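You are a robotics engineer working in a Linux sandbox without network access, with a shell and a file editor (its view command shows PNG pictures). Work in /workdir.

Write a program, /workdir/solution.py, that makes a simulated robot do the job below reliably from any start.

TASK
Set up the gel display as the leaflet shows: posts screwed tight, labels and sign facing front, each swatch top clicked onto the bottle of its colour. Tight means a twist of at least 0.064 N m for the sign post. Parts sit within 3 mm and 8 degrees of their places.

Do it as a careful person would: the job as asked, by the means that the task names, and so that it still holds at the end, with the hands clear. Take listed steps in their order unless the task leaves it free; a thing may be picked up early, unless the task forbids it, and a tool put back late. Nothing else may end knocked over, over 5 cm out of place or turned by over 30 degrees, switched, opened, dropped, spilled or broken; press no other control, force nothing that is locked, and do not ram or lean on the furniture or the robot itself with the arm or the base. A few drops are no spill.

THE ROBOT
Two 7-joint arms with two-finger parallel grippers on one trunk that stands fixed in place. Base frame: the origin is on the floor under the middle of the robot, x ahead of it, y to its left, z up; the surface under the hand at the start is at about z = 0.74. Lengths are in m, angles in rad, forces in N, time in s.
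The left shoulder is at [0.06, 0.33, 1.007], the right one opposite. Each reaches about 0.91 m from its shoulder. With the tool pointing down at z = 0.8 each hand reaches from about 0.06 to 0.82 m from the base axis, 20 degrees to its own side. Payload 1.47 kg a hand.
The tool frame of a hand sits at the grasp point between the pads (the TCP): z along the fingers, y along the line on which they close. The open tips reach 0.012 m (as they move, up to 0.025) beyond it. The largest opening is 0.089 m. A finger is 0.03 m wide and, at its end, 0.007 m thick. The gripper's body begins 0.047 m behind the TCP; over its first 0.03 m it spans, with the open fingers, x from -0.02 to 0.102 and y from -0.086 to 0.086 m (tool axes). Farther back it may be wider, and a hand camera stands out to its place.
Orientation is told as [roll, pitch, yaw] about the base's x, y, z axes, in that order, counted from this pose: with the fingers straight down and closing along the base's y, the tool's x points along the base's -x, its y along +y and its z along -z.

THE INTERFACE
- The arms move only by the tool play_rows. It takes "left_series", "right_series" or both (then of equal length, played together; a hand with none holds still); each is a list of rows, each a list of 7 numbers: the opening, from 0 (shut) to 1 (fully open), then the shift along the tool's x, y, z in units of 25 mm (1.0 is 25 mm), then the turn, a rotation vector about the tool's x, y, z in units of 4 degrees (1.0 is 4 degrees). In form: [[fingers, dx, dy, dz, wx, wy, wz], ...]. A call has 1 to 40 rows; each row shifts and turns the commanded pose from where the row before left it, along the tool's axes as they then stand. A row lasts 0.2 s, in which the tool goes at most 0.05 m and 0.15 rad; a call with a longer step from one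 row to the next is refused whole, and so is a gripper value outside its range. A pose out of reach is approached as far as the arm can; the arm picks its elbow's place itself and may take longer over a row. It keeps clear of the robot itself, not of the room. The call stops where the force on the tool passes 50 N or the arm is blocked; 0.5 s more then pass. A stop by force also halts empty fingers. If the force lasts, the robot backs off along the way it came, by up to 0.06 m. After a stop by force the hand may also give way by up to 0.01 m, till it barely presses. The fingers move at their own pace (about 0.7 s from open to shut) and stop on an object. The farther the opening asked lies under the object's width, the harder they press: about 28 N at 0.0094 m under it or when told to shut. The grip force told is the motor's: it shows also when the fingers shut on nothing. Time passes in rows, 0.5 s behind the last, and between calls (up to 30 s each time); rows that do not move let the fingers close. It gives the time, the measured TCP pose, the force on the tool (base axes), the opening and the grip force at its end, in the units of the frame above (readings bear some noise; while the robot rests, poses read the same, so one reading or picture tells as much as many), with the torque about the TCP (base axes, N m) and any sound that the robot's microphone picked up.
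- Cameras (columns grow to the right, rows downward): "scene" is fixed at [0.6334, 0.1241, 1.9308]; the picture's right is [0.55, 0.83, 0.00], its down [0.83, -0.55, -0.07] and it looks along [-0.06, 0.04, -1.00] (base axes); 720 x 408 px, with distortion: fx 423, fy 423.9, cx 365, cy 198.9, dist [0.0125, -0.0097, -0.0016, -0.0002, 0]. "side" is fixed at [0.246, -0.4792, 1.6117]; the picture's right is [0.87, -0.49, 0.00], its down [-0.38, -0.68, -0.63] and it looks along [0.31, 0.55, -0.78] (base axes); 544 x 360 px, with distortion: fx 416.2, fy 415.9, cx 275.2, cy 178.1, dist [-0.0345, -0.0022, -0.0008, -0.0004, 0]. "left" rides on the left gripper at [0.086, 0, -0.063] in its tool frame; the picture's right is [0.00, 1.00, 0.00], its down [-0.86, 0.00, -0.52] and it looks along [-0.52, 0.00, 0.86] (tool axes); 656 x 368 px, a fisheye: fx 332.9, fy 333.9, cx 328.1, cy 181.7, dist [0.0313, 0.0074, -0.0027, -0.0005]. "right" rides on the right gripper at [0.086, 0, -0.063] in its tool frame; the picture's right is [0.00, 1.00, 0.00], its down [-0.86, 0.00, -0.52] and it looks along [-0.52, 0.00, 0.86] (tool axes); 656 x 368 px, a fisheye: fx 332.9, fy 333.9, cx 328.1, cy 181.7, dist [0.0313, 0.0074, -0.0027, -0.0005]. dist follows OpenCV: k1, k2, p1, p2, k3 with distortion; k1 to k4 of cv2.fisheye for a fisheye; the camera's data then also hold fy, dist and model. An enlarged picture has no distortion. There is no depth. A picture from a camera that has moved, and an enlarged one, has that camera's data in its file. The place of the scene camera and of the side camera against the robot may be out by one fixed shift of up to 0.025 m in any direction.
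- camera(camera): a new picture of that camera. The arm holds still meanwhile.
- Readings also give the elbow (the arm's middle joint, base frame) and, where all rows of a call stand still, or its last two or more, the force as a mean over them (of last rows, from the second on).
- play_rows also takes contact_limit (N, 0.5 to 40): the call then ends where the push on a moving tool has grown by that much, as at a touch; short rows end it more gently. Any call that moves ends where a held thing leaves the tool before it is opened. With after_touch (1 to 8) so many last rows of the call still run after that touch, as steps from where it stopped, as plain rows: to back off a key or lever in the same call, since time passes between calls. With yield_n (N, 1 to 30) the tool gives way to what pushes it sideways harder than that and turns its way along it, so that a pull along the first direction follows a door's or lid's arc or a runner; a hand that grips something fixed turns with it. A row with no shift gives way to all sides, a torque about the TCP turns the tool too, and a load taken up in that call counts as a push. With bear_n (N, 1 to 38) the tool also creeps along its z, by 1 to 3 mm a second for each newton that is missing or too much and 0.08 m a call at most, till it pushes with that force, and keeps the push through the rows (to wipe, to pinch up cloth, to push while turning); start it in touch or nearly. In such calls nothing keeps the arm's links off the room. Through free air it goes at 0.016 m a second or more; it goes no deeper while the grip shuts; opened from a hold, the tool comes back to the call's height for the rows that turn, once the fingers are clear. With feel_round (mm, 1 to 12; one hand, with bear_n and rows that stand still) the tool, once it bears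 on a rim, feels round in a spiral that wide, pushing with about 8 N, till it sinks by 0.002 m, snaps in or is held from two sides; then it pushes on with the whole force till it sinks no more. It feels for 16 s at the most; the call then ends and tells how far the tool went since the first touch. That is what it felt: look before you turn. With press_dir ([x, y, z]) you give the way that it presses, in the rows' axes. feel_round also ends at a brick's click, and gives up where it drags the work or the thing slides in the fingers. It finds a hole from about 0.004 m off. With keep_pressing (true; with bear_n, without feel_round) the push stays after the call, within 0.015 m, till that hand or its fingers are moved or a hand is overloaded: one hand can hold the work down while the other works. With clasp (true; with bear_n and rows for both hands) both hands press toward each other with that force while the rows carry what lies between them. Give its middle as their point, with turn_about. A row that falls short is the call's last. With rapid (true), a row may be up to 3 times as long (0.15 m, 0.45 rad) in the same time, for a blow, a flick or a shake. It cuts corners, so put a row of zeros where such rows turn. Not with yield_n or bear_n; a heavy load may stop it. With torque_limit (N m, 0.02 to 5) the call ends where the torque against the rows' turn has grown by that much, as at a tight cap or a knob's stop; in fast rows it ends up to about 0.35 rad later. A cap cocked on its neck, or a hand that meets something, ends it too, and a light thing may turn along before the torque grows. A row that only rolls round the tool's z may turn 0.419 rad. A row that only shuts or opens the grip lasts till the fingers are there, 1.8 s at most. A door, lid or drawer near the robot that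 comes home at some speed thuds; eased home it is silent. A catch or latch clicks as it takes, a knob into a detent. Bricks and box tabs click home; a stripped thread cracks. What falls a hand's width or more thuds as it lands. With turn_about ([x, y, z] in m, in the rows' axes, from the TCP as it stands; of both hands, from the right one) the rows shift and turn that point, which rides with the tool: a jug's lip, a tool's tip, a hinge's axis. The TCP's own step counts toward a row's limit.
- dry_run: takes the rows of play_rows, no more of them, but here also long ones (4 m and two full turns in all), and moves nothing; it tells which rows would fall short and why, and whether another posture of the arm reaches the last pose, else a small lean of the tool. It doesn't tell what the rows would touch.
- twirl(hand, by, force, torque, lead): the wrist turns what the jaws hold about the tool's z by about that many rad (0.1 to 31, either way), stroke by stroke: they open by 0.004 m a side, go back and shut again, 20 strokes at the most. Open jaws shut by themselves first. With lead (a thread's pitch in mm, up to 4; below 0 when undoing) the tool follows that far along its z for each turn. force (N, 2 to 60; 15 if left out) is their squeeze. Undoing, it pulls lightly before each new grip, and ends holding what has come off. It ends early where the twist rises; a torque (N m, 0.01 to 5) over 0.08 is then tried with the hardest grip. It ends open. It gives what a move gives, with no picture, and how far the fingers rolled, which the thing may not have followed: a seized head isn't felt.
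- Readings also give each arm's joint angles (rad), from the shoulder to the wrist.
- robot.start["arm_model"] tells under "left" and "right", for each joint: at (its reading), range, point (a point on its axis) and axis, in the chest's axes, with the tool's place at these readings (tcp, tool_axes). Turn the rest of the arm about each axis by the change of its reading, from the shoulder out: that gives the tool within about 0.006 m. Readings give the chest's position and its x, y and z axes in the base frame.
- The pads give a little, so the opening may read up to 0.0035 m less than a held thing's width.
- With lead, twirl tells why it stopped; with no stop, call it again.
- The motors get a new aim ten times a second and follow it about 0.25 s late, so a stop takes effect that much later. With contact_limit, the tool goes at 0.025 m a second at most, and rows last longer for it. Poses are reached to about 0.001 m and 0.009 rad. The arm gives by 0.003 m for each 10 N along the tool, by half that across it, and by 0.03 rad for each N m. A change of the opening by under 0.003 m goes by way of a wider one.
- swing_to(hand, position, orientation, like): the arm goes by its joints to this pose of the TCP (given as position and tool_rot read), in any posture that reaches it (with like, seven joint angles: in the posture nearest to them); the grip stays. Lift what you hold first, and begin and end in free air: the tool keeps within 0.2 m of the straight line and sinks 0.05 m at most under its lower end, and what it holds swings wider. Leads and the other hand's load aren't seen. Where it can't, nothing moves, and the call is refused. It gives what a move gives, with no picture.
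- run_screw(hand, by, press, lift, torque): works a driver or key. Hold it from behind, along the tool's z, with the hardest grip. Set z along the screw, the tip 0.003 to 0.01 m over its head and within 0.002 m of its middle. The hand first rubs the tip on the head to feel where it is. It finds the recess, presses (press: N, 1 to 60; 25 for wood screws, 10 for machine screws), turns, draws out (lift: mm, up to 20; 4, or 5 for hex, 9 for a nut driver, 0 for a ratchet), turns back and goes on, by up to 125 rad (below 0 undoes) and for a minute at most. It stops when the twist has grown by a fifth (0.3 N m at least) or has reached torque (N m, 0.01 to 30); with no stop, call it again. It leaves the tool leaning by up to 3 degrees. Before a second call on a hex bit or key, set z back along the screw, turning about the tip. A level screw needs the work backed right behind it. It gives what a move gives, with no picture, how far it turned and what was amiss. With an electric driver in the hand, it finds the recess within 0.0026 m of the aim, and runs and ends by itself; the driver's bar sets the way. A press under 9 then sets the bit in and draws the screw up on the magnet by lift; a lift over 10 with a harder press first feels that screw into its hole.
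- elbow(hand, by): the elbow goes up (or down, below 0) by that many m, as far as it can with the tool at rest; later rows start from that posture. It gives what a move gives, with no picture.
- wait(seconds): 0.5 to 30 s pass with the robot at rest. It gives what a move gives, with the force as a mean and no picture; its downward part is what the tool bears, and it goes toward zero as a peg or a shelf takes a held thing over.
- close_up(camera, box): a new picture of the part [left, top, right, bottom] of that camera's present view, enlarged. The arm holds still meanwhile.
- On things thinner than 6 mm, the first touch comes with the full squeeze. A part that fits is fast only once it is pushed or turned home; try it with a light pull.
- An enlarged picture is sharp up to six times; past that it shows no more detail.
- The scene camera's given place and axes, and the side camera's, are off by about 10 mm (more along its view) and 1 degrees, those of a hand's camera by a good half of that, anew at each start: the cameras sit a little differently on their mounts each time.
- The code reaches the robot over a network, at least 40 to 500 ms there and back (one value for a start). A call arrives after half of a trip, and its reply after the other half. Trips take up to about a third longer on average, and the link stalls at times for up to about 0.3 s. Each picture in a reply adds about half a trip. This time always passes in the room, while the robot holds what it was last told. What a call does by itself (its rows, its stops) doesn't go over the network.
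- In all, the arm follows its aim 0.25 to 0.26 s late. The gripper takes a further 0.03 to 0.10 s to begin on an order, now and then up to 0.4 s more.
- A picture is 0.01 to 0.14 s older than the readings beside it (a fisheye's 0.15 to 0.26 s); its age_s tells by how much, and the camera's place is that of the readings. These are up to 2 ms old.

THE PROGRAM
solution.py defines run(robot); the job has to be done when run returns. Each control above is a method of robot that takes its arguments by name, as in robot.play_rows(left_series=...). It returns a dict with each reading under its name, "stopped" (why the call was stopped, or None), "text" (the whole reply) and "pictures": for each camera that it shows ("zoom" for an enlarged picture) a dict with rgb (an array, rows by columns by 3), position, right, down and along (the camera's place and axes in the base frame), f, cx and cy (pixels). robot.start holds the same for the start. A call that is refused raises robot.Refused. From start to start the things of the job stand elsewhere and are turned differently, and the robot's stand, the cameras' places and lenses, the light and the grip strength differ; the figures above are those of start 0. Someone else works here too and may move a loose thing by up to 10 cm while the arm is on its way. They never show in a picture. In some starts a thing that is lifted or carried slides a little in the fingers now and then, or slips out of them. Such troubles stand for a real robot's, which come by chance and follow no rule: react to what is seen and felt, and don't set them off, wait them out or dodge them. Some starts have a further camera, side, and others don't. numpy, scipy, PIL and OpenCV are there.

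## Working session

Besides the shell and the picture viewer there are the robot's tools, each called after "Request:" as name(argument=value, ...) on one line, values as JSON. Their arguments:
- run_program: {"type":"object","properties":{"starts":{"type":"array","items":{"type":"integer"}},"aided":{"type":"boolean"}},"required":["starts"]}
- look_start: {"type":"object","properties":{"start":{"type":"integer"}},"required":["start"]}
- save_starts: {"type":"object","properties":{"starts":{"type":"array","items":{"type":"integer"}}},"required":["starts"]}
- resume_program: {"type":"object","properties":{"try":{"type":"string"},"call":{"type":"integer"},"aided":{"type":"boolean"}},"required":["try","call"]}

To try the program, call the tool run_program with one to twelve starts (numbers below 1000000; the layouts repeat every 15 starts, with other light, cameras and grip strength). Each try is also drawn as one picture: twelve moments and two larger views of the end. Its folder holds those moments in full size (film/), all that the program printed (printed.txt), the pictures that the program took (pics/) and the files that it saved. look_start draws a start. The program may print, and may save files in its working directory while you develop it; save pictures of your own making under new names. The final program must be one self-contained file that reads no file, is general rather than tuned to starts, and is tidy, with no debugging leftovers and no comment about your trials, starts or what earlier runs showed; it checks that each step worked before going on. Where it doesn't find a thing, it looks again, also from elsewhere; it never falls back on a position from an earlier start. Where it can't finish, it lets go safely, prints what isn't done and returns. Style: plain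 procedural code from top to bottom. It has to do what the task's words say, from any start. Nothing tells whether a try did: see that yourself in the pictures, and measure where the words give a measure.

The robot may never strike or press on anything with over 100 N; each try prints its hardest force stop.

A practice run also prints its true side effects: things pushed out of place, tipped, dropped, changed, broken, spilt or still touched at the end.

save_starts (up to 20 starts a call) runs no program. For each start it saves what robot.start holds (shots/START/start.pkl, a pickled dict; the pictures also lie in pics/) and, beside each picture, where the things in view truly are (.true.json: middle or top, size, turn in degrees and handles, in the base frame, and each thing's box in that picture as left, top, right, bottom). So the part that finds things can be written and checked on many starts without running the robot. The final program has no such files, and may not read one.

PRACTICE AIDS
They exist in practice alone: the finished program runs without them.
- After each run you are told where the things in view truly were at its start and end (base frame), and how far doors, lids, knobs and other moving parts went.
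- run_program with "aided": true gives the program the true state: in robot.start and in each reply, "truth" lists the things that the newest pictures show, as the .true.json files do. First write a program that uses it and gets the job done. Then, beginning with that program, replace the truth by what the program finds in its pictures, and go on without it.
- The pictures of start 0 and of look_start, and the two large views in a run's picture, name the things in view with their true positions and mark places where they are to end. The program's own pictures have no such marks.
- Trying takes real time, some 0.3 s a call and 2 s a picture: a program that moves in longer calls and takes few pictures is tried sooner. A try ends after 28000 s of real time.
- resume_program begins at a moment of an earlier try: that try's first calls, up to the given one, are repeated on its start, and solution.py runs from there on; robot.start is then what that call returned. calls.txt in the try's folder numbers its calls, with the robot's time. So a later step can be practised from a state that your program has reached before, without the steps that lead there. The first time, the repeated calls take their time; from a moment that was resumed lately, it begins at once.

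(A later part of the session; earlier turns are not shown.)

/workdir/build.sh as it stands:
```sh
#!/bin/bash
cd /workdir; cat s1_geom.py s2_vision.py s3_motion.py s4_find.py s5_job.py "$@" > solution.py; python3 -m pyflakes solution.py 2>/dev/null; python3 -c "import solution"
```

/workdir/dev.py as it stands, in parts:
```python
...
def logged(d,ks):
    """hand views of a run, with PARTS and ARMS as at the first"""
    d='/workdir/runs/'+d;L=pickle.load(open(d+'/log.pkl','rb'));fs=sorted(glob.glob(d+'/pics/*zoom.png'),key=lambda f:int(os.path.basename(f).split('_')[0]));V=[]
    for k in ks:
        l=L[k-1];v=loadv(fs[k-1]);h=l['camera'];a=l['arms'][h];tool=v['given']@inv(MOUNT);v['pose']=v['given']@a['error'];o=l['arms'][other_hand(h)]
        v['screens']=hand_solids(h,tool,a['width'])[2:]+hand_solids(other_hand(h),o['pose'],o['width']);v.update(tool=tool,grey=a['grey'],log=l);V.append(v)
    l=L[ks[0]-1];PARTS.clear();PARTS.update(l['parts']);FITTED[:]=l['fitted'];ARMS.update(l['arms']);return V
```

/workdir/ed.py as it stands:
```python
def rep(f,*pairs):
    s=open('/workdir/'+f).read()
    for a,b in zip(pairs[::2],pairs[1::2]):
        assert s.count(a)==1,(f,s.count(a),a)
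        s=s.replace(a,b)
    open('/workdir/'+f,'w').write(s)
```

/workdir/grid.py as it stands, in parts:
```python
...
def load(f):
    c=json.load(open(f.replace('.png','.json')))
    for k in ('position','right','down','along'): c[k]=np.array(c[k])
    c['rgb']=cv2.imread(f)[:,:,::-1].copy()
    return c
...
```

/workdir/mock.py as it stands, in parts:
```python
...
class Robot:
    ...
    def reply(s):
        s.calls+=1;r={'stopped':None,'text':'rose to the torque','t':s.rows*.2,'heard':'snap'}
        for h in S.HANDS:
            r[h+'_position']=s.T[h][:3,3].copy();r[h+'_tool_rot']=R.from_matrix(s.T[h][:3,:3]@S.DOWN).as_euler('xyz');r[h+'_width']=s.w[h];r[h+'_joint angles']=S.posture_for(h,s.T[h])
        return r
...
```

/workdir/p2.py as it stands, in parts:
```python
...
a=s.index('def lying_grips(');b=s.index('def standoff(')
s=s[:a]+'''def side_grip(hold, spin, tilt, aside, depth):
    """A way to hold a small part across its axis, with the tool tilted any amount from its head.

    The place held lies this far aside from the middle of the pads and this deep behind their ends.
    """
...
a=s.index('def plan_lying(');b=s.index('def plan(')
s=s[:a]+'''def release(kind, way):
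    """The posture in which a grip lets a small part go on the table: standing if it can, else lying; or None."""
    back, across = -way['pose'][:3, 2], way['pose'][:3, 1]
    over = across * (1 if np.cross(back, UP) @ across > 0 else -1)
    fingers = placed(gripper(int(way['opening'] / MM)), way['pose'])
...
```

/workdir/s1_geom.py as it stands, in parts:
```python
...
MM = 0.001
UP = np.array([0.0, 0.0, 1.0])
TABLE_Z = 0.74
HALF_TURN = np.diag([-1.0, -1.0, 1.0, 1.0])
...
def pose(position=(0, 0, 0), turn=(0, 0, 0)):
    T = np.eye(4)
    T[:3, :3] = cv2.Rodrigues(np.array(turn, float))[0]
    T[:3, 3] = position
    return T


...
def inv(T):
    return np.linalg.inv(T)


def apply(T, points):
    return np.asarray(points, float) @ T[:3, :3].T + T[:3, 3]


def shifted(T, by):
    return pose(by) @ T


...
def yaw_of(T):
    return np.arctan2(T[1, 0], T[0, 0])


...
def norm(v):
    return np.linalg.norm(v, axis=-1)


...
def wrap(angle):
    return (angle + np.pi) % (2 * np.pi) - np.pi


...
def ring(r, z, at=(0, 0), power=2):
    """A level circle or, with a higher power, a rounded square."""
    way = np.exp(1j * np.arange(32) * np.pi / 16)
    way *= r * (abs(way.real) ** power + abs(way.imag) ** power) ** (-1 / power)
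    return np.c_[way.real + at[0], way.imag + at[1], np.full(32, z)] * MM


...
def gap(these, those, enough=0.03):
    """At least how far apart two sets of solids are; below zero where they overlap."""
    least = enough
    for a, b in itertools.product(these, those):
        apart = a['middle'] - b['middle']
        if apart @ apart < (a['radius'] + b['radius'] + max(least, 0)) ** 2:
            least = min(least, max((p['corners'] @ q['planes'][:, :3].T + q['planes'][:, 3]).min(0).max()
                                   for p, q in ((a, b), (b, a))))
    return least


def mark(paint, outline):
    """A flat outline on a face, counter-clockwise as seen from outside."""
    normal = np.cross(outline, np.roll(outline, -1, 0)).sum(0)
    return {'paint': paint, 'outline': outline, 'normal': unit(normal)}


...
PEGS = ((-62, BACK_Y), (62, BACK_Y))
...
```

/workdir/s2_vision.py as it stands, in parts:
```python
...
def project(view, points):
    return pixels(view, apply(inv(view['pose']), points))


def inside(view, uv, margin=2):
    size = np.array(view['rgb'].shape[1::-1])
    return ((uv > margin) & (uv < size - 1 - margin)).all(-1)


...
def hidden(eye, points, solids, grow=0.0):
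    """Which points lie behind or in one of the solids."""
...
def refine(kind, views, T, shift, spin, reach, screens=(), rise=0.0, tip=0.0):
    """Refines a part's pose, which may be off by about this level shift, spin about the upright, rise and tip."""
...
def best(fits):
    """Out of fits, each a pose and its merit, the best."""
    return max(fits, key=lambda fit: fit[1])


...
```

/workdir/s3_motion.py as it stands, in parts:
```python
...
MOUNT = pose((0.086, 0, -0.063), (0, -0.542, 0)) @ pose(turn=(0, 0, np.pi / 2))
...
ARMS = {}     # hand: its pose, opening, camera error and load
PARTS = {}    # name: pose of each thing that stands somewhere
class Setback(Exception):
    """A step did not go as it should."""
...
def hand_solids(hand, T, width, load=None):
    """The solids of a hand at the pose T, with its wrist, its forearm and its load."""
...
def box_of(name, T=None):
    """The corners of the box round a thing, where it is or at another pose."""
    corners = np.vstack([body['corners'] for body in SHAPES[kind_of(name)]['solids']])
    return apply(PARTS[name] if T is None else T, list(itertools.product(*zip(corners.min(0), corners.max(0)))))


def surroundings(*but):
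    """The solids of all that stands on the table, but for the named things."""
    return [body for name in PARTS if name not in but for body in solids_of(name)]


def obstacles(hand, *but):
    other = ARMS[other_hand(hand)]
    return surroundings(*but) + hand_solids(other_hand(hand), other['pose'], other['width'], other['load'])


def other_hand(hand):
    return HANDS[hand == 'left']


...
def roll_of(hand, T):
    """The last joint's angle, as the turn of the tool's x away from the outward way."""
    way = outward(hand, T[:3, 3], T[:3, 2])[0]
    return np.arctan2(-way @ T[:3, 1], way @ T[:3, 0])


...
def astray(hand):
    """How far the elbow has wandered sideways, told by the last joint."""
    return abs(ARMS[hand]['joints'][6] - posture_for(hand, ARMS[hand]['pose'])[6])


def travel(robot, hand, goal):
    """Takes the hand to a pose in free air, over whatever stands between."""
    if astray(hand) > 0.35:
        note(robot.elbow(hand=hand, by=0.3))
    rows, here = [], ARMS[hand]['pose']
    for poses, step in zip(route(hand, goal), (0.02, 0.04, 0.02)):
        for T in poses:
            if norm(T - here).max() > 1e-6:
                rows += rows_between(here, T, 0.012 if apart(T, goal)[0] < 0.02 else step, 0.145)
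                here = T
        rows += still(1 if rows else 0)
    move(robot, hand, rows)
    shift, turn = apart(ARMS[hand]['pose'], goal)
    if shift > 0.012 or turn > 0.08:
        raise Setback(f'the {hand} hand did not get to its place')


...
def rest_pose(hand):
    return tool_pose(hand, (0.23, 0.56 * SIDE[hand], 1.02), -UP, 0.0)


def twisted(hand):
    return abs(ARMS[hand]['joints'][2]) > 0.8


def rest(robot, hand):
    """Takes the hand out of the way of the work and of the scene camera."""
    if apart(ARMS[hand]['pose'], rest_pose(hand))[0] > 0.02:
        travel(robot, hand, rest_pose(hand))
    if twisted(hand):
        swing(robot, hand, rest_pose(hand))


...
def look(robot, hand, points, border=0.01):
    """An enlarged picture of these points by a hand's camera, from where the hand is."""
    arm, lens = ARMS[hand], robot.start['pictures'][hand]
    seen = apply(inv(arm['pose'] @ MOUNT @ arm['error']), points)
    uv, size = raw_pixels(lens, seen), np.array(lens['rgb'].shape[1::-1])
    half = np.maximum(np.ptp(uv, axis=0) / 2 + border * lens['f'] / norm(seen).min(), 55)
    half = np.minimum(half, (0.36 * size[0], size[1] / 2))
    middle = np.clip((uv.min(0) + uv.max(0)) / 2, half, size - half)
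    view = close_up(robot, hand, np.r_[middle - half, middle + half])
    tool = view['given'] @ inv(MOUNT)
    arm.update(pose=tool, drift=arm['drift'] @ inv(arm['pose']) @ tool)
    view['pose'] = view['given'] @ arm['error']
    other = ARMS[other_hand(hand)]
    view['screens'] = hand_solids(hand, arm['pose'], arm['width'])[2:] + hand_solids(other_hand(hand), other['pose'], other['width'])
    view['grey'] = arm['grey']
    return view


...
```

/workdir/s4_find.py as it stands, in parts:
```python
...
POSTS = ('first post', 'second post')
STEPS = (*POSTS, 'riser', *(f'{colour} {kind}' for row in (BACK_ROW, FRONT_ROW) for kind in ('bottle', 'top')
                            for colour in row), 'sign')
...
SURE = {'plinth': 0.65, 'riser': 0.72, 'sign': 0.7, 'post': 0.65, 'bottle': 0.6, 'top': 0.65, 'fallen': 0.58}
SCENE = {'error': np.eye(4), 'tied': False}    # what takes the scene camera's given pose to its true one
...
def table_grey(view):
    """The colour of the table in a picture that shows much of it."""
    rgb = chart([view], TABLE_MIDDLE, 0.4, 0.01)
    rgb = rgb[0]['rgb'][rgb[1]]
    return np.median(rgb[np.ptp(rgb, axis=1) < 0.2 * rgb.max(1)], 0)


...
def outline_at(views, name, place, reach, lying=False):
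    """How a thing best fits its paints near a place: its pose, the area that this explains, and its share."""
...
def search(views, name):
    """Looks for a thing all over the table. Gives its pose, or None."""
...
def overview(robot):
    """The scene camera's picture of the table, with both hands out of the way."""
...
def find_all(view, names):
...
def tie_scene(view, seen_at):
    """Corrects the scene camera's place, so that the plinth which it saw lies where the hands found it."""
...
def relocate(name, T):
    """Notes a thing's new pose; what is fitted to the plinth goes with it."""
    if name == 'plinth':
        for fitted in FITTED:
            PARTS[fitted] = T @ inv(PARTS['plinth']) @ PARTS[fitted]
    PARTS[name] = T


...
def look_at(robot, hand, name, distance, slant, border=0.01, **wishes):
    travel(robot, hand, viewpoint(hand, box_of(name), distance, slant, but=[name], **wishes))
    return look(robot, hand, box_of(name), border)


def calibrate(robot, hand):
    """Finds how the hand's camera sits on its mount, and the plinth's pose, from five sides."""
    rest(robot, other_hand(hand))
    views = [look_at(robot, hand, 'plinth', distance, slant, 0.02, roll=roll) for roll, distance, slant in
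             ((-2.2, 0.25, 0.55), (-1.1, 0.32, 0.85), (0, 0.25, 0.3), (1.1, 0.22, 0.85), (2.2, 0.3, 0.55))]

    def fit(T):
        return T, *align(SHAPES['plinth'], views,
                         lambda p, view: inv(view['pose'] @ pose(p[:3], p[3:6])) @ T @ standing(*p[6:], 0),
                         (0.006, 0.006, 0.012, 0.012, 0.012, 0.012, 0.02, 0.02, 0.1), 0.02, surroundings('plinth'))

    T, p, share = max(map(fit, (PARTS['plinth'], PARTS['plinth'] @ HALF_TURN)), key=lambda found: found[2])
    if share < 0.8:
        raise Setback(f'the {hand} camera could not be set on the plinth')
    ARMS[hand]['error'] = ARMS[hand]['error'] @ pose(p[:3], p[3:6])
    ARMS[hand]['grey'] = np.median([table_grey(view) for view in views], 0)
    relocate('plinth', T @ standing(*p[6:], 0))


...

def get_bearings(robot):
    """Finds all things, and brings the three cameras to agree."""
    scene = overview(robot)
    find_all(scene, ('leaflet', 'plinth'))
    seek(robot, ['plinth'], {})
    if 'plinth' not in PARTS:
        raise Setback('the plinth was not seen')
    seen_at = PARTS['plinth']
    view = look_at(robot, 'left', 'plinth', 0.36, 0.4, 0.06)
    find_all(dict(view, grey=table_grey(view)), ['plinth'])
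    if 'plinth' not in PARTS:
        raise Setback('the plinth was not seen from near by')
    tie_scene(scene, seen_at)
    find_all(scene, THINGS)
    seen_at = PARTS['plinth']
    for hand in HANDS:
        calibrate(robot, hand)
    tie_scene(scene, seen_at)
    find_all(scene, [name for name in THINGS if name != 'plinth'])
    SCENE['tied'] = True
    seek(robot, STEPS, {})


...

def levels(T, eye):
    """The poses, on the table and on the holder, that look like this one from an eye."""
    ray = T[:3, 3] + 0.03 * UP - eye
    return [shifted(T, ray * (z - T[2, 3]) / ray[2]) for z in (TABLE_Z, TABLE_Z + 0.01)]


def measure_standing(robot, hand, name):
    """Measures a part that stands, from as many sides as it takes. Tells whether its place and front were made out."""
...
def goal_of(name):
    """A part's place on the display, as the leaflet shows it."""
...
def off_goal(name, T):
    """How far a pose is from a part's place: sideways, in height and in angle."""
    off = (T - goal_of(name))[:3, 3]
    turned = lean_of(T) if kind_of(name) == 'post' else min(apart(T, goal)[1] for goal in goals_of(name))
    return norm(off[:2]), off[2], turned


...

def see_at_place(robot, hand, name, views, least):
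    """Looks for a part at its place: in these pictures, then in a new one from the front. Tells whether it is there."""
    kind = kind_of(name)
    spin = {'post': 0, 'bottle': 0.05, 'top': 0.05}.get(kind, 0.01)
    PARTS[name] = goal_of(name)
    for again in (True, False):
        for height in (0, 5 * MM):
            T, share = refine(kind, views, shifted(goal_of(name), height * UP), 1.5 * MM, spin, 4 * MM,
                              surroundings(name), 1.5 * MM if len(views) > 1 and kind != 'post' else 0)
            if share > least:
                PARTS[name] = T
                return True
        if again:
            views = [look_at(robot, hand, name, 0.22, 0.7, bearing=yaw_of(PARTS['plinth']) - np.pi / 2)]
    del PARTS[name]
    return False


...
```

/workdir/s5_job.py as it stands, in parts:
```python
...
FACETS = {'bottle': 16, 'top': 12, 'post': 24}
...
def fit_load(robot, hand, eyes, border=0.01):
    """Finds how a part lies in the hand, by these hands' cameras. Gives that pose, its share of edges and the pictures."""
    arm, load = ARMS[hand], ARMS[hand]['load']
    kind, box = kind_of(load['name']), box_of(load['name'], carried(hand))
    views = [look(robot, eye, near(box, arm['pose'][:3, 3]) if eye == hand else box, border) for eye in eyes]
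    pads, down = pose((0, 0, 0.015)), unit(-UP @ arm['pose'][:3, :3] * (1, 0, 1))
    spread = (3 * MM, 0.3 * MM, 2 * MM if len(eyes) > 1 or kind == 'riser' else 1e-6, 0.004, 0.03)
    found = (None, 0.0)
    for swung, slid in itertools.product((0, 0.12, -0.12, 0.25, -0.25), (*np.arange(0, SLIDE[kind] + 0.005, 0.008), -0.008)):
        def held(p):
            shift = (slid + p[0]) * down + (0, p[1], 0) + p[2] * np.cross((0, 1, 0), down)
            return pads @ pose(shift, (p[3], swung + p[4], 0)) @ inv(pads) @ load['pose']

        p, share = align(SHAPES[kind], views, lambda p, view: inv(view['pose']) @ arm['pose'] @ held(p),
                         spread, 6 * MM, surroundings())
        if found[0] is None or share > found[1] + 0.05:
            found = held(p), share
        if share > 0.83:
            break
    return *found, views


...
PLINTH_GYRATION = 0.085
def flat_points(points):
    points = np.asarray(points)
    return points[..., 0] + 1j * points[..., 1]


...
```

```bash
cd /workdir; export OMP_NUM_THREADS=1; cat > t48.py <<'E'
exec(open("dev.py").read())
for d in sorted(glob.glob('runs/02[678]_start*')+glob.glob('runs/030_start*')):
    d=d[5:]
    if not glob.glob('runs/'+d+'/pics/*zoom.png'): continue
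    v=logged(d,[5])[0]; P=PARTS['plinth']; v['grey']=table_grey(v); t=v['log']['truth']['display plinth']
    t0=time.time()
    rough = outline_at([v], 'plinth', P[:3, 3], 0.07)[0]
    fits=[refine('plinth', [v], turned, 0.01, 0.05, 0.015, rise=0.015) for turned in (rough, rough @ HALF_TURN)]
    T,s=best(fits);Q=levels(T,v['pose'][:3,3])[0];t1=time.time()
    old=search([v],'plinth')
    print(d,'scene',((P[:2,3]-t['centre'][:2])*1000).round(0),'new',((Q[:2,3]-t['centre'][:2])*1000).round(0),f"z{(T[2,3]-.74)*1000:.0f} yaw {np.degrees(wrap(yaw_of(Q)-np.radians(t['yaw']))):.1f}",[round(float(s),2) for _,s in fits],'old',old is not None and ((old[:2,3]-t['centre'][:2])*1000).round(0),f'{t1-t0:.1f}s')
E
python3 t48.py
```

```text
026_start100 scene [ 10. -11.] new [3. 3.] z-3 yaw -0.0 [0.7, 0.9] old [2. 3.] 0.7s
026_start101 scene [-33.  20.] new [-6.  2.] z11 yaw 0.1 [0.99, 0.81] old [-4. -2.] 0.7s
026_start102 scene [-3. 28.] new [-2. -1.] z-7 yaw 0.1 [1.0, 0.81] old [-4.  0.] 0.7s
026_start103 scene [  6. -36.] new [ 8. -2.] z4 yaw -0.0 [0.78, 0.99] old [ 9. -3.] 0.5s
026_start104 scene [21.  8.] new [-5. -5.] z6 yaw -0.1 [0.78, 1.0] old [-2. -5.] 0.6s
026_start105 scene [ 4. -5.] new [1. 5.] z-2 yaw -0.3 [0.78, 0.97] old [1. 5.] 0.7s
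026_start106 scene [11.  7.] new [-4. -3.] z6 yaw 0.2 [0.98, 0.78] old [-5. -3.] 0.7s
026_start107 scene [-12.  -4.] new [-1.  0.] z-1 yaw -0.1 [0.78, 0.97] old [-1.  1.] 0.8s
027_start101 scene [-33.  20.] new [-6.  2.] z10 yaw 0.1 [1.0, 0.81] old [-4. -2.] 0.6s
027_start104 scene [21.  8.] new [-5. -5.] z6 yaw -0.0 [0.78, 0.99] old [-3. -5.] 0.7s
027_start105 scene [ 4. -5.] new [1. 5.] z-2 yaw -0.3 [0.77, 0.97] old [1. 5.] 0.8s
027_start106 scene [11.  7.] new [-4. -3.] z6 yaw 0.2 [0.98, 0.77] old [-4. -3.] 0.8s
027_start108 scene [-13. -12.] new [ 3. -5.] z8 yaw -0.1 [0.71, 0.91] old [ 5. -7.] 0.7s
027_start109 scene [ 26. -26.] new [-4. -3.] z4 yaw -0.7 [0.77, 0.99] old [-3. -3.] 0.7s
027_start110 scene [ -7. -10.] new [3. 3.] z-3 yaw 0.7 [0.77, 0.95] old [3. 2.] 0.8s
027_start111 scene [-24.  12.] new [-1. -0.] z-13 yaw 0.2 [0.94, 0.75] old [-6. -0.] 0.8s
028_start112 scene [-11.  -8.] new [-2.  9.] z-5 yaw 0.1 [0.99, 0.8] old [-3. 10.] 1.4s
028_start113 scene [-26.  28.] new [-4. -4.] z-0 yaw -0.2 [0.93, 0.72] old [-4. -4.] 0.7s
028_start114 scene [ 24. -17.] new [6. 2.] z1 yaw -0.4 [1.0, 0.8] old [6. 2.] 0.7s
028_start115 scene [-27.   3.] new [-0.  4.] z-7 yaw 0.2 [0.74, 0.94] old [-3.  5.] 0.8s
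028_start116 scene [ 2. 10.] new [10.  3.] z12 yaw 0.2 [0.99, 0.81] old [11.  8.] 1.2s
028_start117 scene [-3. -0.] new [-3.  6.] z0 yaw 0.7 [0.99, 0.8] old [-3.  6.] 1.5s
028_start118 scene [18.  6.] new [ 5. -2.] z7 yaw 0.1 [0.78, 0.99] old [ 8. -2.] 0.8s
028_start119 scene [-11.  22.] new [ 4. -2.] z-2 yaw -0.3 [0.78, 1.0] old [ 4. -2.] 0.9s
030_start121 scene [-7.  2.] new [-7. -3.] z-1 yaw 0.0 [0.91, 0.69] old [-7. -3.] 0.9s
030_start122 scene [-13.   2.] new [ 6. -7.] z-5 yaw 0.3 [0.8, 0.99] old [ 6. -6.] 1.3s
030_start123 scene [20. -4.] new [-1.  0.] z-13 yaw 0.6 [0.78, 0.99] old [-5.  4.] 0.8s
030_start124 scene [  4. -13.] new [2. 4.] z0 yaw -0.4 [0.78, 0.99] old [2. 4.] 0.9s
030_start125 scene [-24. -36.] new [-2.  4.] z3 yaw -0.0 [0.81, 1.0] old [-2.  4.] 0.8s
030_start126 scene [-14. -10.] new [ 3. -7.] z-7 yaw 0.4 [0.99, 0.79] old [ 1. -6.] 0.8s
030_start127 scene [  7. -25.] new [-3.  2.] z7 yaw -0.7 [0.98, 0.79] old [-3. -0.] 0.7s
030_start128 scene [-22.  -3.] new [3. 7.] z5 yaw 0.1 [0.72, 0.92] old [3. 6.] 0.7s
030_start129 scene [-26.  20.] new [-2. -0.] z7 yaw -0.5 [0.99, 0.81] old [ 1. -1.] 0.7s
030_start130 scene [-29. -40.] new [ 1. -8.] z-9 yaw 0.5 [0.81, 1.0] old [-2. -5.] 0.7s
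030_start131 scene [29. 10.] new [3. 4.] z-4 yaw -0.1 [0.92, 0.73] old [3. 4.] 0.7s
030_start132 scene [18. -8.] new [-3. -5.] z12 yaw 0.9 [0.91, 0.72] old False 0.8s
```

```bash
cd /workdir; grep -n "elbow\|swing_to" runs/030_start128/debug.txt | cut -c1-190 | sed -E "s/F \[[^]]*\]//" | head -40; echo; grep -h "elbow " runs/030*/debug.txt runs/028*/debug.txt | sed -E 's/.*\[ ?([-0-9. ]+)\]$/\1/' | awk '{q=$3<0?-$3:$3; b=int(q*2.5)/2.5; c[b]++} END{for(k in c) print k,c[k]}' | sort -n
```

```text
1:   1    3.9   swing_to swing<traced<attempt {} z 1.02  w 0.0888 [-0.6 -0.7 -0.2  2.5 -0.2  1.4  0.2]
2:   2    7.7   swing_to swing<traced<attempt {} z 1.0199  w 0.0886 [-0.6 -0.7 -0.2  2.5 -0.2  1.4  0.2]
33:  68  259.1   elbow travel<audit<survey {'by': 0.3} z 1.0211  w 0.0296 [-0.7 -0.7 -0.1  2.5 -0.1  1.3  0.1]
34:  71  269.8   elbow travel<audit<survey {'by': 0.3} z 1.0229  w 0.0296 [ 0.4 -0.7  0.1  2.5  0.1  1.   2.2]
62: 100  372.0   elbow travel<rest<fetch {'by': 0.3} z 1.062  w 0.0888 [-0.2 -0.8  0.1  2.5  0.3  1.3  1.8]
85: 126  516.8   elbow travel<call_watcher<seat {'by': 0.3} z 1.0203  w 0.0888 [-0.5 -0.7 -0.3  2.5 -0.2  1.4  0.2]
113: 170  706.7   elbow travel<look_at<measure_standing {'by': 0.3} z 0.8199  w 0.0667 [-0.5  0.3  0.2  2.2  0.5  1.2 -2.6]
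122: 181  734.6   elbow travel<seat<fetch {'by': 0.3} z 0.8021  w 0.0478 [-0.7 -0.1  0.9  2.7  0.2  0.5  1.1]
144: 214  825.5   elbow travel<look_at<measure_standing {'by': 0.3} z 0.8481  w 0.0334 [ 0.8 -0.1 -0.5  2.5 -0.5  0.8  2.1]
149: 218  837.4   elbow travel<close_on<take_hold {'by': 0.3} z 0.8433  w 0.0334 [ 0.5 -0.3 -0.2  2.7 -0.1  0.7 -0.6]
202: 284 1021.1   elbow travel<close_on<take_hold {'by': 0.3} z 0.8435  w 0.0336 [ 1.4 -0.2 -1.2  2.5 -0.3  0.7 -1.4]
206: 291 1034.7   elbow travel<seat<fetch {'by': 0.3} z 0.836  w 0.0176 [ 2.7 -0.2 -2.5  2.3 -0.2  0.7 -2.1]
216: 302 1059.5   elbow travel<rest<nearer_hand {'by': 0.3} z 0.901  w 0.0336 [ 3.1 -0.9 -2.1  1.4 -0.7  1.3 -1. ]
218: 309 1069.2   elbow travel<rest<overview {'by': 0.3} z 1.0127  w 0.0396 [ 3.1 -1.  -1.6  1.1 -1.1  1.8 -0.9]
220: 315 1076.2   elbow travel<rest<overview {'by': 0.3} z 1.0153  w 0.0396 [ 3.1 -1.  -1.6  1.1 -1.1  1.8 -0.9]
221: 317 1086.8   swing_to swing<rest<overview {} z 1.0198  w 0.0396 [-0.6 -0.7 -0.2  2.5 -0.2  1.4  0.2]
223: 324 1099.3   elbow travel<audit<survey {'by': 0.3} z 1.0208  w 0.0402 [ 0.2 -0.7  0.3  2.5  0.3  1.1  2. ]
250: 354 1188.7   elbow travel<look_at<measure_standing {'by': 0.3} z 0.8182  w 0.0396 [-0.1  0.4 -0.   2.2  0.2  0.  -2. ]
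317: 439 1406.9   elbow travel<rest<nearer_hand {'by': 0.3} z 0.8594  w 0.0337 [ 0.3  0.3  0.6  2.1 -0.2  0.8 -1.3]
322: 446 1436.3   elbow travel<close_on<take_hold {'by': 0.3} z 0.8633  w 0.0337 [ 0.   0.7  0.5  1.4 -0.4  0.8  2.8]
335: 464 1478.8   elbow travel<rest<nearer_hand {'by': 0.3} z 0.859  w 0.0336 [ 0.4  0.4  0.5  1.8 -0.2  0.9 -1.4]
345: 481 1524.0   elbow travel<rest<overview {'by': 0.3} z 0.8378  w 0.0397 [ 0.1  0.5  0.   1.8 -0.   0.9  2. ]
347: 488 1539.0   elbow travel<audit<survey {'by': 0.3} z 1.0191  w 0.0396 [-0.7 -0.7 -0.2  2.5 -0.1  1.3  0.1]
348: 491 1549.8   elbow travel<audit<survey {'by': 0.3} z 1.0249  w 0.0396 [ 0.1 -0.7  0.3  2.5  0.3  1.   2.3]
357: 498 1582.5   elbow travel<look_at<measure_standing {'by': 0.3} z 1.0194  w 0.0397 [-0.6 -0.7 -0.3  2.5 -0.2  1.4  0.2]
375: 521 1639.2   elbow travel<rest<nearer_hand {'by': 0.3} z 0.8763  w 0.0344 [ 0.4  0.6  0.5  1.6 -0.3  1.1 -1.4]
378: 529 1672.6   elbow travel<look_at<measure_standing {'by': 0.3} z 0.843  w 0.0344 [-0.4  0.6  0.5  1.6 -0.3  1.  -1.1]
395: 552 1733.4   elbow travel<look_at<measure_standing {'by': 0.3} z 1.0186  w 0.0396 [-0.6 -0.7 -0.3  2.5 -0.2  1.4  0.2]
427: 603 1859.7   elbow travel<audit<survey {'by': 0.3} z 1.0195  w 0.0406 [-0.8 -0.7 -0.1  2.5 -0.   1.3  0. ]
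428: 606 1870.5   elbow travel<audit<survey {'by': 0.3} z 1.0254  w 0.0406 [ 0.1 -0.6  0.3  2.5  0.3  1.   2.3]
441: 623 1937.2   elbow travel<close_on<take_hold {'by': 0.3} z 1.0204  w 0.0364 [-0.5 -0.7 -0.3  2.5 -0.2  1.4  0.2]
446: 631 1958.5   elbow travel<set_down<fetch {'by': 0.3} z 0.7957  w 0.0236 [-0.8 -0.2  1.1  2.8  0.8  0.3  2.1]
449: 641 1989.8   swing_to swing<rest<nearer_hand {} z 1.0199  w 0.0354 [-0.6 -0.7 -0.2  2.5 -0.2  1.4  0.2]
492: 697 2136.4   elbow travel<seat<fetch {'by': 0.3} z 0.7919  w 0.0238 [-0.1  0.5 -0.2  1.9  0.2  0.7  0. ]
520: 731 2226.4   elbow travel<rest<fetch {'by': 0.3} z 1.0748  w 0.0397 [-0.  -0.3  0.3  2.1  0.2  1.1  1.7]

0 227
0.4 72
0.8 5
1.2 3
1.6 3
2 5
2.4 5
2.8 1
```

```bash
cd /workdir; export OMP_NUM_THREADS=1; python3 - <<'E'
from ed import rep
rep('s3_motion.py',
'''def travel(robot, hand, goal):
    """Takes the hand to a pose in free air, over whatever stands between."""
    if astray(hand) > 0.35:
''','''def twisted(hand, by=0.8):
    """Whether the upper arm has rolled over."""
    return abs(ARMS[hand]['joints'][2]) > by


def travel(robot, hand, goal, slack=0.012):
    """Takes the hand to a pose in free air, over whatever stands between."""
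    if astray(hand) > 0.35 and not twisted(hand, np.pi / 2):
''',
"    if shift > 0.012 or turn > 0.08:\n","    if shift > slack or turn > 7 * slack:\n",
'''def twisted(hand):
    return abs(ARMS[hand]['joints'][2]) > 0.8


''','',
"        travel(robot, hand, rest_pose(hand))\n","        travel(robot, hand, rest_pose(hand), 0.1)\n")
rep('s4_find.py',
'''def get_bearings(robot):
    """Finds all things, and brings the three cameras to agree."""
    scene = overview(robot)
''','''def approach_plinth(robot):
    """Measures the plinth roughly, by a hand's camera that is not yet set and so misjudges its height."""
    view = look_at(robot, 'left', 'plinth', 0.36, 0.4, 0.06)
    T = outline_at([dict(view, grey=table_grey(view))], 'plinth', PARTS['plinth'][:3, 3], 0.07)[0]
    T, share = best(refine('plinth', [view], turned, 0.01, 0.05, 0.015, rise=0.015) for turned in (T, T @ HALF_TURN))
    if share < SURE['plinth']:
        raise Setback('the plinth was not seen from near by')
    PARTS['plinth'] = levels(T, view['pose'][:3, 3])[0]


def get_bearings(robot):
    """Finds all things, and brings the three cameras to agree."""
    SCENE['error'] = np.eye(4)
    scene = overview(robot)
''',
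'''    view = look_at(robot, 'left', 'plinth', 0.36, 0.4, 0.06)
    find_all(dict(view, grey=table_grey(view)), ['plinth'])
    if 'plinth' not in PARTS:
        raise Setback('the plinth was not seen from near by')
    tie_scene''','''    approach_plinth(robot)
    tie_scene''',
'''        calibrate(robot, hand)
    tie_scene(scene, seen_at)
''','''        calibrate(robot, hand)
    scene = overview(robot)
    if refine('plinth', [scene], seen_at, 2 * MM, 0.01, 5 * MM, surroundings('plinth'))[1] < SURE['plinth']:
        raise Setback('the plinth has moved')
    tie_scene(scene, seen_at)
''',
'''def levels(T, eye):
    """The poses, on the table and on the holder, that look like this one from an eye."""
    ray = T[:3, 3] + 0.03 * UP - eye
    return [shifted(T, ray * (z - T[2, 3]) / ray[2]) for z in (TABLE_Z, TABLE_Z + 0.01)]


''','',
'''def approach_plinth(robot):''','''def levels(T, eye):
    """The poses, on the table and on the holder, that look like this one from an eye."""
    ray = T[:3, 3] + 0.03 * UP - eye
    return [shifted(T, ray * (z - T[2, 3]) / ray[2]) for z in (TABLE_Z, TABLE_Z + 0.01)]


def approach_plinth(robot):''',
'''def see_at_place(robot, hand, name, views, least):''','''def shows(view, name):
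    """Whether most of a part lies in a picture, and not behind a hand."""
    corners = box_of(name)
    return np.mean(inside(view, project(view, corners)) & ~hidden(view['pose'][:3, 3], corners, view['screens'])) > 0.6


def see_at_place(robot, hand, name, views, least):''',
'''    for again in (True, False):
        for height in (0, 5 * MM):
            T, share = refine(kind, views, shifted(goal_of(name), height * UP), 1.5 * MM, spin, 4 * MM,
                              surroundings(name), 1.5 * MM if len(views) > 1 and kind != 'post' else 0)
''','''    for again in (True, False):
        rise = 1.5 * MM if sum(shows(view, name) for view in views) > 1 and kind != 'post' else 0
        for height in (0, 5 * MM):
            start = shifted(goal_of(name), height * UP)
            T, share = refine(kind, views, start, 1.5 * MM, spin, 4 * MM, surroundings(name), rise)
''')
E
./build.sh; grep -n "AUDIT" -B12 runs/030_start126/debug.txt | cut -c1-150 | tail -60; grep -n "def \|^ *if" mock.py | head -40
```

```text
15-  35  146.1 PULL (616.1 60.7 740.0 y-3.1 l0.0) (481.3 -9.6 740.0 y34.6 l0.0)
16-  37  178.4  close_on left plinth cost 44 roll 0.38
17-  40  190.2   refine close_on plinth pic16 share 1.00 d [ 0.3 -1.   0. ] 0.2
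18-  41  194.7   play_rows play<close_on<pull {'contact_limit': 5} z 0.7889 F [-0.1, -1.0, 0.0] w 0.0296
19-  42  196.6   width 0.0099 err [ 0.5 -0.4 -0.4] lag [-0.   1.8 -1.6] [ 0.5  1.6 -1.1]
20-  51  217.3   refine survey plinth pic20 share 0.96 d [11.4 -9.2  0. ] 10.0
21-  52  222.8   elbow travel<audit<survey {'by': 0.3} z 1.0209 F [0.7, -0.5, -0.9] w 0.0885 [-0.5 -0.7 -0.3  2.5 -0.2  1.4  0.2]
22-  56  235.5   refine audit plinth pic22 share 1.00 d [-0.4  0.2  0. ] 0.0
23-  56  235.5   refine see_at_place post pic22 share 0.04 d [1.6 6.  0. ] 0.0
24-  56  235.5   refine see_at_place post pic22 share 0.07 d [-2.4  8.   0. ] 0.0
25-  58  241.3   refine see_at_place post pic23 share 0.04 d [3.4 2.9 0. ] 0.0
26-  58  241.3   refine see_at_place post pic23 share 0.09 d [-5.4 -1.9  0. ] 0.0
27:  58  241.3 AUDIT there 0 fitted 0
--
394- 535 1802.7   refine seat plinth pic140 share 0.98 d [-0.4  0.1  0. ] 0.2
395- 537 1809.6   play_rows play<lower<seat {'contact_limit': 3.0} z 0.9733 F [-0.4, 0.1, -0.5] w 0.0139 stopped=stopped in row 15 (right hand): the f
396- 538 1811.7   play_rows play<press<seat {'bear_n': 8} z 0.9697 F [-0.4, 0.7, 5.8] w 0.0139
397- 539 1817.8   play_rows play<press<seat {'bear_n': 8, 'feel_round': 3} z 0.9644 F [-1.1, -0.5, -0.1] w 0.0139 stopped=stopped in row 6 (right hand
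398- 540 1820.0   play_rows play<press<seat {'bear_n': 10} z 0.9643 F [-3.6, -2.7, 10.1] w 0.0139
399- 541 1822.1   play_rows play<press<seat {'bear_n': 1} z 0.9648 F [-0.2, -1.1, -1.0] w 0.0139
400- 542 1822.1   load pic141 share 0.98 d [-2.1  0.  -0.1] 3.3 off 0.7 -0.5 1.1 true-fit [1.1 1.3 0.4]
401- 545 1828.9   elbow travel<rest<fetch {'by': 0.3} z 1.0807 F [0.5, 0.0, -0.3] w 0.0335 [-0.  -0.5  0.4  2.3  0.3  1.2  2.2]
402- 548 1839.1   refine see_at_place sign pic142 share 0.97 d [ 0.3 -0.6  0. ] 0.4
403- 548 1839.1  done sign (466.4 37.0 912.0 y24.2 l0.0) true (468 37 912 y24 l0)
404- 552 1851.8   refine audit plinth pic144 share 0.96 d [0.3 0.5 0. ] 0.1
405- 552 1851.8   refine see_at_place top pic144 share 0.98 d [ 3.4 -1.6  3.4] 0.3
406: 552 1851.8 AUDIT there 20 fitted 19
407- 552 1851.8 SETBACK the last look shows that not all sits well work<carry_on<traced<attempt<attempt
408- 561 1866.6   refine survey plinth pic148 share 0.96 d [0.1 0.1 0. ] 0.0
409- 562 1872.3   elbow travel<audit<survey {'by': 0.3} z 1.0189 F [0.1, 0.2, -0.3] w 0.0605 [-0.7 -0.7 -0.2  2.5 -0.1  1.3  0.1]
410- 566 1885.7   refine audit plinth pic150 share 0.97 d [-0.1 -0.2  0. ] 0.0
411- 566 1885.7   refine see_at_place top pic150 share 0.97 d [ 3.7 -1.8  3.4] 0.2
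412- 566 1885.7   refine see_at_place sign pic150 share 0.97 d [ 0.1  2.8 -0.1] 0.5
413: 566 1885.7 AUDIT there 20 fitted 19
414- 566 1885.7 found missing [] (491.9 -17.6 740.0 y24.5 l0.0)
415- 566 1885.7 INSTALL red top
416- 566 1885.7 ADJUST red top
417- 566 1885.7  close_on right red top cost 10 roll 2.05
418- 569 1896.9   refine close_on top pic151 share 0.59 d [-2.4 -1.3  0. ] 11.2
419- 569 1896.9 SETBACK the red top has moved close_on<take_hold<adjust<install<work<carry_on<traced<attempt<attempt
420- 579 1914.0   refine survey plinth pic155 share 0.98 d [0.1 0.2 0. ] 0.0
421- 583 1929.0   refine audit plinth pic157 share 0.97 d [-0.2 -0.1  0. ] 0.0
422: 583 1929.0 AUDIT there 20 fitted 19
423- 583 1929.0 found missing [] (491.8 -17.5 740.0 y24.5 l0.0)
424- 583 1929.0 INSTALL red top
425- 583 1929.0 ADJUST red top
426- 583 1929.0  close_on right red top cost 10 roll 2.05
427- 586 1939.9   refine close_on top pic158 share 0.83 d [ 0.7 -0.7  0. ] 5.8
428- 587 1944.0   play_rows play<close_on<take_hold {'contact_limit': 5} z 0.8871 F [0.2, -0.4, 0.8] w 0.0402
429- 588 1945.7   width 0.0234 err [-0.3  0.4 -0.5] lag [ 1.2 -1.3 -0.8] [ 1.  -1.  -0.1]
430- 590 1949.3   play_rows play<press<adjust {'bear_n': 12} z 0.887 F [-1.4, -1.3, 9.9] w 0.0234
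431- 591 1951.4   play_rows play<press<adjust {'bear_n': 1} z 0.887 F [-0.6, -0.1, 3.4] w 0.0234
432- 594 1955.7   refine see_at_place top pic159 share 0.84 d [-0.2 -1.2  0. ] 6.0
433- 594 1955.7  done red top (400.6 -40.6 858.3 y30.5 l0.0) true (400 -41 858 y23 l0)
434- 600 1979.0   refine audit plinth pic161 share 0.98 d [ 0. -0.  0.] 0.0
435: 600 1979.0 AUDIT there 20 fitted 20
8:    def __init__(s,i):
12:    def reply(s):
17:    def play_rows(s,**k):
23:            if h+'_series' in k and k.get('contact_limit',9)<4 and not any(k[h+'_series'][-1][1:]): s.T[h]=S.shifted(s.T[h],.03*S.UP)
25:    def swing_to(s,hand,position,orientation,like):
27:    def wait(s,**k): return s.reply()
28:    def elbow(s,**k): return s.reply()
29:    def twirl(s,**k): return s.reply()
30:    def close_up(s,camera,box):
48:def attempt(step,*a):
55:def close_on(robot,hand,name,way):
61:def one(i):
63:    if L[i] is None: return f'{i} none'
65:    def bearings(robot):
68:            if n not in S.PARTS and 'top' in n: S.PARTS[n]=S.standing(.5+.05*S.THINGS.index(n)%4,-.4)
69:            if n in S.PARTS and 'top' in n: S.PARTS[n]=S.standing(*S.PARTS[n][:2,3],rng.uniform(-3,3))
77:if __name__=='__main__':
```

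```bash
cd /workdir; export OMP_NUM_THREADS=1; cat > t49.py <<'E'
exec(open("dev.py").read())
class Relook(Exception): pass
def look_at(*a,**k): raise Relook()
for d in sorted(glob.glob('runs/02[78]_start*')+glob.glob('runs/030_start*')):
    L=pickle.load(open(d+'/log.pkl','rb'));d=d[5:]
    ks=[k+1 for k,l in enumerate(L) if l['chain'][:3]==['close_up','look','audit'] and len(l['fitted'])==20]
    if len(ks)<2: continue
    V=logged(d,ks[:2]);T,s=refine('plinth', V, PARTS['plinth'], 5 * MM, 0.03, 0.01, surroundings('plinth'));relocate('plinth',T)
    out=[];worst=np.zeros(3)
    for name in STEPS:
        n=sum(shows(v,name) for v in V)
        try: see_at_place(None,'left',name,V,.75)
        except Relook: out.append(f'{name} RELOOK'); continue
        o=np.array(off_goal(name,PARTS[name]))
        if name not in POSTS: worst=np.maximum(worst,o)
        if n<2 and name not in POSTS: out.append(f'{name}:{n} {o[0]*1000:.1f} {o[1]*1000:.1f}')
    print(d,(worst*[1000,1000,57.3]).round(1),out)
E
python3 t49.py
```

```text
027_start101 [1.2 1.1 3.4] ['orange bottle:1 0.3 0.0', 'red top:1 0.5 0.0', 'orange top:1 0.8 0.0']
027_start104 [1.3 0.8 5.4] ['sign:0 1.3 0.0']
027_start105 [0.9 0.8 1.5] ['red top:1 0.2 0.0', 'orange top:1 0.2 0.0']
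027_start106 [1.2 0.8 5.5] ['orange top:1 0.2 0.0', 'yellow top:1 0.4 0.0', 'pink bottle:1 1.1 0.0', 'sign:1 0.5 0.0']
027_start108 [1.3 0.6 1.5] ['orange bottle:1 0.7 0.0', 'yellow bottle:1 0.6 0.0', 'orange top:1 0.2 0.0', 'yellow top:1 0.4 0.0']
027_start109 [2.2 0.7 2.9] ['orange bottle:1 0.8 0.0', 'orange top:1 0.2 0.0', 'sign:1 2.2 0.0']
027_start110 [1.1 0.7 1.6] ['red bottle:1 0.3 0.0', 'red top:0 0.5 0.0', 'sign:1 0.5 0.0']
027_start111 [1.6 1.1 2.5] ['orange bottle:1 1.2 0.0', 'yellow bottle:1 1.3 0.0', 'orange top:1 0.4 0.0', 'yellow top:1 0.3 0.0']
028_start117 [2.  0.9 3.2] ['yellow top:1 0.2 0.0', 'sign:1 2.0 0.0']
030_start121 [1.7 0.6 1.6] ['riser:1 0.6 0.0', 'pink bottle:1 1.0 0.0', 'pink top:1 0.2 0.0', 'sign:0 1.7 0.0']
030_start122 [1.4 0.7 2.8] ['orange bottle:1 1.1 0.0', 'yellow bottle:1 0.7 0.0', 'orange top:1 0.7 0.0', 'yellow top:1 0.6 0.0', 'sign:1 1.4 0.0']
030_start123 [1.4 0.9 1.6] ['orange bottle:1 0.5 0.0', 'yellow bottle:1 0.6 0.0', 'orange top:0 0.1 0.0', 'yellow top:1 0.4 0.0']
030_start124 [1.8 0.8 4.2] ['orange bottle:1 1.0 0.0', 'orange top:1 0.4 0.0', 'sign:1 1.8 0.0']
030_start125 [1.1 0.7 2.4] ['orange bottle:1 1.1 0.0', 'red top:1 0.1 0.0', 'orange top:1 0.3 0.0', 'sign:0 1.0 0.0']
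030_start126 [1.7 0.6 2.2] ['yellow bottle:1 1.0 -0.2', 'red top:1 0.4 0.0', 'yellow top:1 0.4 0.0']
030_start127 [1.6 0.9 2.5] ['orange bottle:1 0.9 0.0', 'orange top:1 0.3 0.0', 'green top:1 0.3 0.0']
030_start128 [2.1 0.4 1.5] ['yellow top:1 0.6 0.0', 'sign:1 2.1 0.0']
030_start129 [1.5 1.3 2.1] ['orange bottle:1 1.3 0.0', 'orange top:1 0.2 0.0', 'sign:1 0.8 0.0']
030_start130 [1.4 0.6 2. ] ['orange bottle:1 0.3 0.0', 'orange top:1 0.4 0.0', 'green top:1 0.4 0.0']
030_start131 [1.2 1.  3.4] ['orange bottle:1 0.3 0.0', 'red top:1 0.5 0.0', 'orange top:1 1.2 0.0']
030_start132 [1.5 0.4 1.5] ['yellow bottle:1 0.8 0.0', 'yellow top:1 0.4 0.0', 'sign:1 1.5 0.0']
```

```bash
cd /workdir; awk 'length>120{print FILENAME": "FNR": "length}' s[1-5]_*.py | wc -l; awk 'length>120{print FILENAME":"FNR": "$0}' s[1-5]_*.py; python3 - <<'E'
import ast,re
s=open('/workdir/solution.py').read();t=ast.parse(s)
names=[n.name for n in t.body if isinstance(n,(ast.FunctionDef,ast.ClassDef))]+[x.id for n in t.body if isinstance(n,ast.Assign) for tt in n.targets for x in ast.walk(tt) if isinstance(x,ast.Name)]
print('unused',[n for n in names if len(re.findall(r'\b'+n+r'\b',s))<2]); print('dups',[n for n in set(names) if names.count(n)>1])
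E
```

```text
16
s1_geom.py:134:     return [dict(body, corners=apply(T, body['corners']), planes=body['planes'] @ inv(T), middle=apply(T, body['middle']))
s1_geom.py:183:         'marks': [mark('own', ring(11.4, 13.4)), mark('collar', ring(12, 0.2)[::-1]), mark('shade', ring(9.2, 0.1)[::-1])]},
s2_vision.py:150:     """What one camera's pictures show, redrawn as if it looked straight down; a pixel is a cell at the centre's height."""
s3_motion.py:12: SLIDE = {'post': 0.036, 'riser': 0.026, 'bottle': 0.024, 'top': 0.011, 'sign': 0.023}    # how far a load may slide and stay held
s3_motion.py:119:         ARMS[hand].update(pose=T @ ARMS[hand]['drift'], width=reply[hand + '_width'], joints=reply[hand + '_joint angles'])
s3_motion.py:260:     return model.projectPoints(points, np.zeros(3), np.zeros(3), K, np.array(lens.get('dist', np.zeros(5)), float))[0][:, 0]
s3_motion.py:282:     view['screens'] = hand_solids(hand, arm['pose'], arm['width'])[2:] + hand_solids(other_hand(hand), other['pose'], other['width'])
s3_motion.py:299:     own_cost = 2 * tilts + (0.12 * abs(rolled - roll_of(hand, arm['pose'])) if roll is None else 1.5 * abs(rolled - roll))
s4_find.py:456:     """Looks over the display from the front, and strikes off what doesn't sit well. Gives the parts that stand on it."""
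s5_job.py:28:     return {'pose': pinch @ middle @ pose(turn=(skew, 0, 0)) @ inv(middle) @ tool, 'held': inv(pinch @ tool), 'width': width,
s5_job.py:49:     spins = (np.arange(FACETS[kind]) + 0.5) * 2 * np.pi / FACETS[kind]    # held by its flats, a part doesn't turn in the pads
s5_job.py:113:             blind = hidden((T @ way['pose'] @ MOUNT)[:3, 3], (box_of(name, T) + T[:3, 3]) / 2 + 0.01 * UP, around, 2 * MM).mean()
s5_job.py:274:     """Finds how a part lies in the hand, by these hands' cameras. Gives that pose, its share of edges and the pictures."""
s5_job.py:281:     for swung, slid in itertools.product((0, 0.12, -0.12, 0.25, -0.25), (*np.arange(0, SLIDE[kind] + 0.005, 0.008), -0.008)):
s5_job.py:411:     options = list(itertools.product(flat_points(PEGS) * MM, np.arange(0.33, 0.62, 0.015), np.arange(-0.15, 0.16, 0.015),
s5_job.py:420:         ways.append(ways[-1] * np.exp(1j * (np.conj(ways[-1] * peg) * step).imag / (PLINTH_GYRATION ** 2 + abs(peg) ** 2)))
unused ['run']
dups []
```

```bash
cd /workdir; export OMP_NUM_THREADS=1; python3 - <<'E'
from ed import rep
rep('s1_geom.py',
"""    return [dict(body, corners=apply(T, body['corners']), planes=body['planes'] @ inv(T), middle=apply(T, body['middle']))
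            for body in solids]
""","""    back = inv(T)
    return [dict(body, corners=apply(T, body['corners']), planes=body['planes'] @ back, middle=apply(T, body['middle']))
            for body in solids]
""",
"""mark('collar', ring(12, 0.2)[::-1]), mark('shade', ring(9.2, 0.1)[::-1])]},""",
"""mark('collar', ring(12, 0.2)[::-1]),
                  mark('shade', ring(9.2, 0.1)[::-1])]},""",
"""        apart = a['middle'] - b['middle']
        if apart @ apart <""","""        between = a['middle'] - b['middle']
        if between @ between <""")
rep('s2_vision.py',
'''"""What one camera's pictures show, redrawn as if it looked straight down; a pixel is a cell at the centre's height."""''',
'''"""One camera's pictures, redrawn as if it looked straight down; a pixel is a cell at the centre's height."""''')
rep('s3_motion.py',
"""SLIDE = {'post': 0.036, 'riser': 0.026, 'bottle': 0.024, 'top': 0.011, 'sign': 0.023}    # how far a load may slide and stay held
""","""
# How far a load may slide down in the fingers and still be held.
SLIDE = {'post': 0.036, 'riser': 0.026, 'bottle': 0.024, 'top': 0.011, 'sign': 0.023}
""",
"""width=reply[hand + '_width'], joints=""","""width=reply[hand + '_width'],
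                          joints=""",
"""    return model.projectPoints(points, np.zeros(3), np.zeros(3), K, np.array(lens.get('dist', np.zeros(5)), float))[0][:, 0]
""","""    distortion = np.array(lens.get('dist', np.zeros(5)), float)
    return model.projectPoints(points, np.zeros(3), np.zeros(3), K, distortion)[0][:, 0]
""",
"""    view['pose'] = view['given'] @ arm['error']
    other = ARMS[other_hand(hand)]
    view['screens'] = hand_solids(hand, arm['pose'], arm['width'])[2:] + hand_solids(other_hand(hand), other['pose'], other['width'])
    view['grey'] = arm['grey']
    return view
""","""    other = ARMS[other_hand(hand)]
    screens = hand_solids(hand, tool, arm['width'])[2:] + hand_solids(other_hand(hand), other['pose'], other['width'])
    return dict(view, pose=view['given'] @ arm['error'], screens=screens, grey=arm['grey'])
""",
"""    own_cost = 2 * tilts + (0.12 * abs(rolled - roll_of(hand, arm['pose'])) if roll is None else 1.5 * abs(rolled - roll))
""","""    weight, roll = (0.12, roll_of(hand, arm['pose'])) if roll is None else (1.5, roll)
    own_cost = 2 * tilts + weight * abs(rolled - roll)
""")
rep('s4_find.py',
'''"""Looks over the display from the front, and strikes off what doesn't sit well. Gives the parts that stand on it."""''',
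'''"""Looks over the display from the front and strikes off what doesn't sit well. Gives the parts that are on it."""''')
rep('s5_job.py',
"""    return {'pose': pinch @ middle @ pose(turn=(skew, 0, 0)) @ inv(middle) @ tool, 'held': inv(pinch @ tool), 'width': width,
            'opening': width + spare, 'tilt': abs(tilt), 'cost': abs(tilt) + 1.5 * abs(skew) + 3 * np.sqrt(norm(at))}
""","""    return {'pose': pinch @ middle @ pose(turn=(skew, 0, 0)) @ inv(middle) @ tool, 'held': inv(pinch @ tool),
            'width': width, 'opening': width + spare, 'tilt': abs(tilt),
            'cost': abs(tilt) + 1.5 * abs(skew) + 3 * np.sqrt(norm(at))}
""",
"""    spins = (np.arange(FACETS[kind]) + 0.5) * 2 * np.pi / FACETS[kind]    # held by its flats, a part doesn't turn in the pads
""","""    spins = (np.arange(FACETS[kind]) + 0.5) * 2 * np.pi / FACETS[kind]    # held by its flats, it won't turn in the pads
""",
"""            blind = hidden((T @ way['pose'] @ MOUNT)[:3, 3], (box_of(name, T) + T[:3, 3]) / 2 + 0.01 * UP, around, 2 * MM).mean()
""","""            eye = (T @ way['pose'] @ MOUNT)[:3, 3]
            blind = hidden(eye, (box_of(name, T) + T[:3, 3]) / 2 + 0.01 * UP, around, 2 * MM).mean()
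""",
'''"""Finds how a part lies in the hand, by these hands' cameras. Gives that pose, its share of edges and the pictures."""''',
'''"""Finds how a part lies in the hand, by these hands' cameras. Gives that pose, its share and the pictures."""''',
"""    found = (None, 0.0)
    for swung, slid in itertools.product((0, 0.12, -0.12, 0.25, -0.25), (*np.arange(0, SLIDE[kind] + 0.005, 0.008), -0.008)):
""","""    slides, found = (*np.arange(0, SLIDE[kind] + 0.005, 0.008), -0.008), (None, 0.0)
    for swung, slid in itertools.product((0, 0.12, -0.12, 0.25, -0.25), slides):
""",
"""    options = list(itertools.product(flat_points(PEGS) * MM, np.arange(0.33, 0.62, 0.015), np.arange(-0.15, 0.16, 0.015),
                                     (-0.6, -0.3, 0, 0.3, 0.6)))
""","""    options = list(itertools.product(flat_points(PEGS) * MM, np.arange(0.33, 0.62, 0.015),
                                     np.arange(-0.15, 0.16, 0.015), (-0.6, -0.3, 0, 0.3, 0.6)))
""",
"""        ways.append(ways[-1] * np.exp(1j * (np.conj(ways[-1] * peg) * step).imag / (PLINTH_GYRATION ** 2 + abs(peg) ** 2)))
""","""        moment = (np.conj(ways[-1] * peg) * step).imag
        ways.append(ways[-1] * np.exp(1j * moment / (PLINTH_GYRATION ** 2 + abs(peg) ** 2)))
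""")
E
./build.sh; awk 'length>120{print FILENAME":"FNR": "$0}' s[1-5]_*.py; python3 mock.py 0 3 7 2>&1 | tail; mkdir -p old/c9a; cp s?_*.py dbg.py old/c9a/
```

```text
0 P(0.46,0.04,-160) greTl teaB pliPl44 firP10 firP secP10 secP risR30 risR redB10 oraB yelB greB redT oraT yelT greTl teaB bluB purB pinB teaT bluT purT pinT sigS22 t=1184 calls=563 cpu=39 
3 P(0.49,-0.01,-23) pliP44 firP firP secP secP risR30 risR redB oraB yelB greB redT oraT yelT greT teaB bluB purB pinB teaT bluTl purT pinT sigS7 t=1112 calls=530 cpu=36 
7 P(0.50,0.02,105) pliPl44 firP10 firP secP10 secP risR73 risR redB oraB yelB greB redT oraT yelT greT teaB bluB purB pinB teaT bluT10 purT pinT sigS22 t=1069 calls=523 cpu=33 
```

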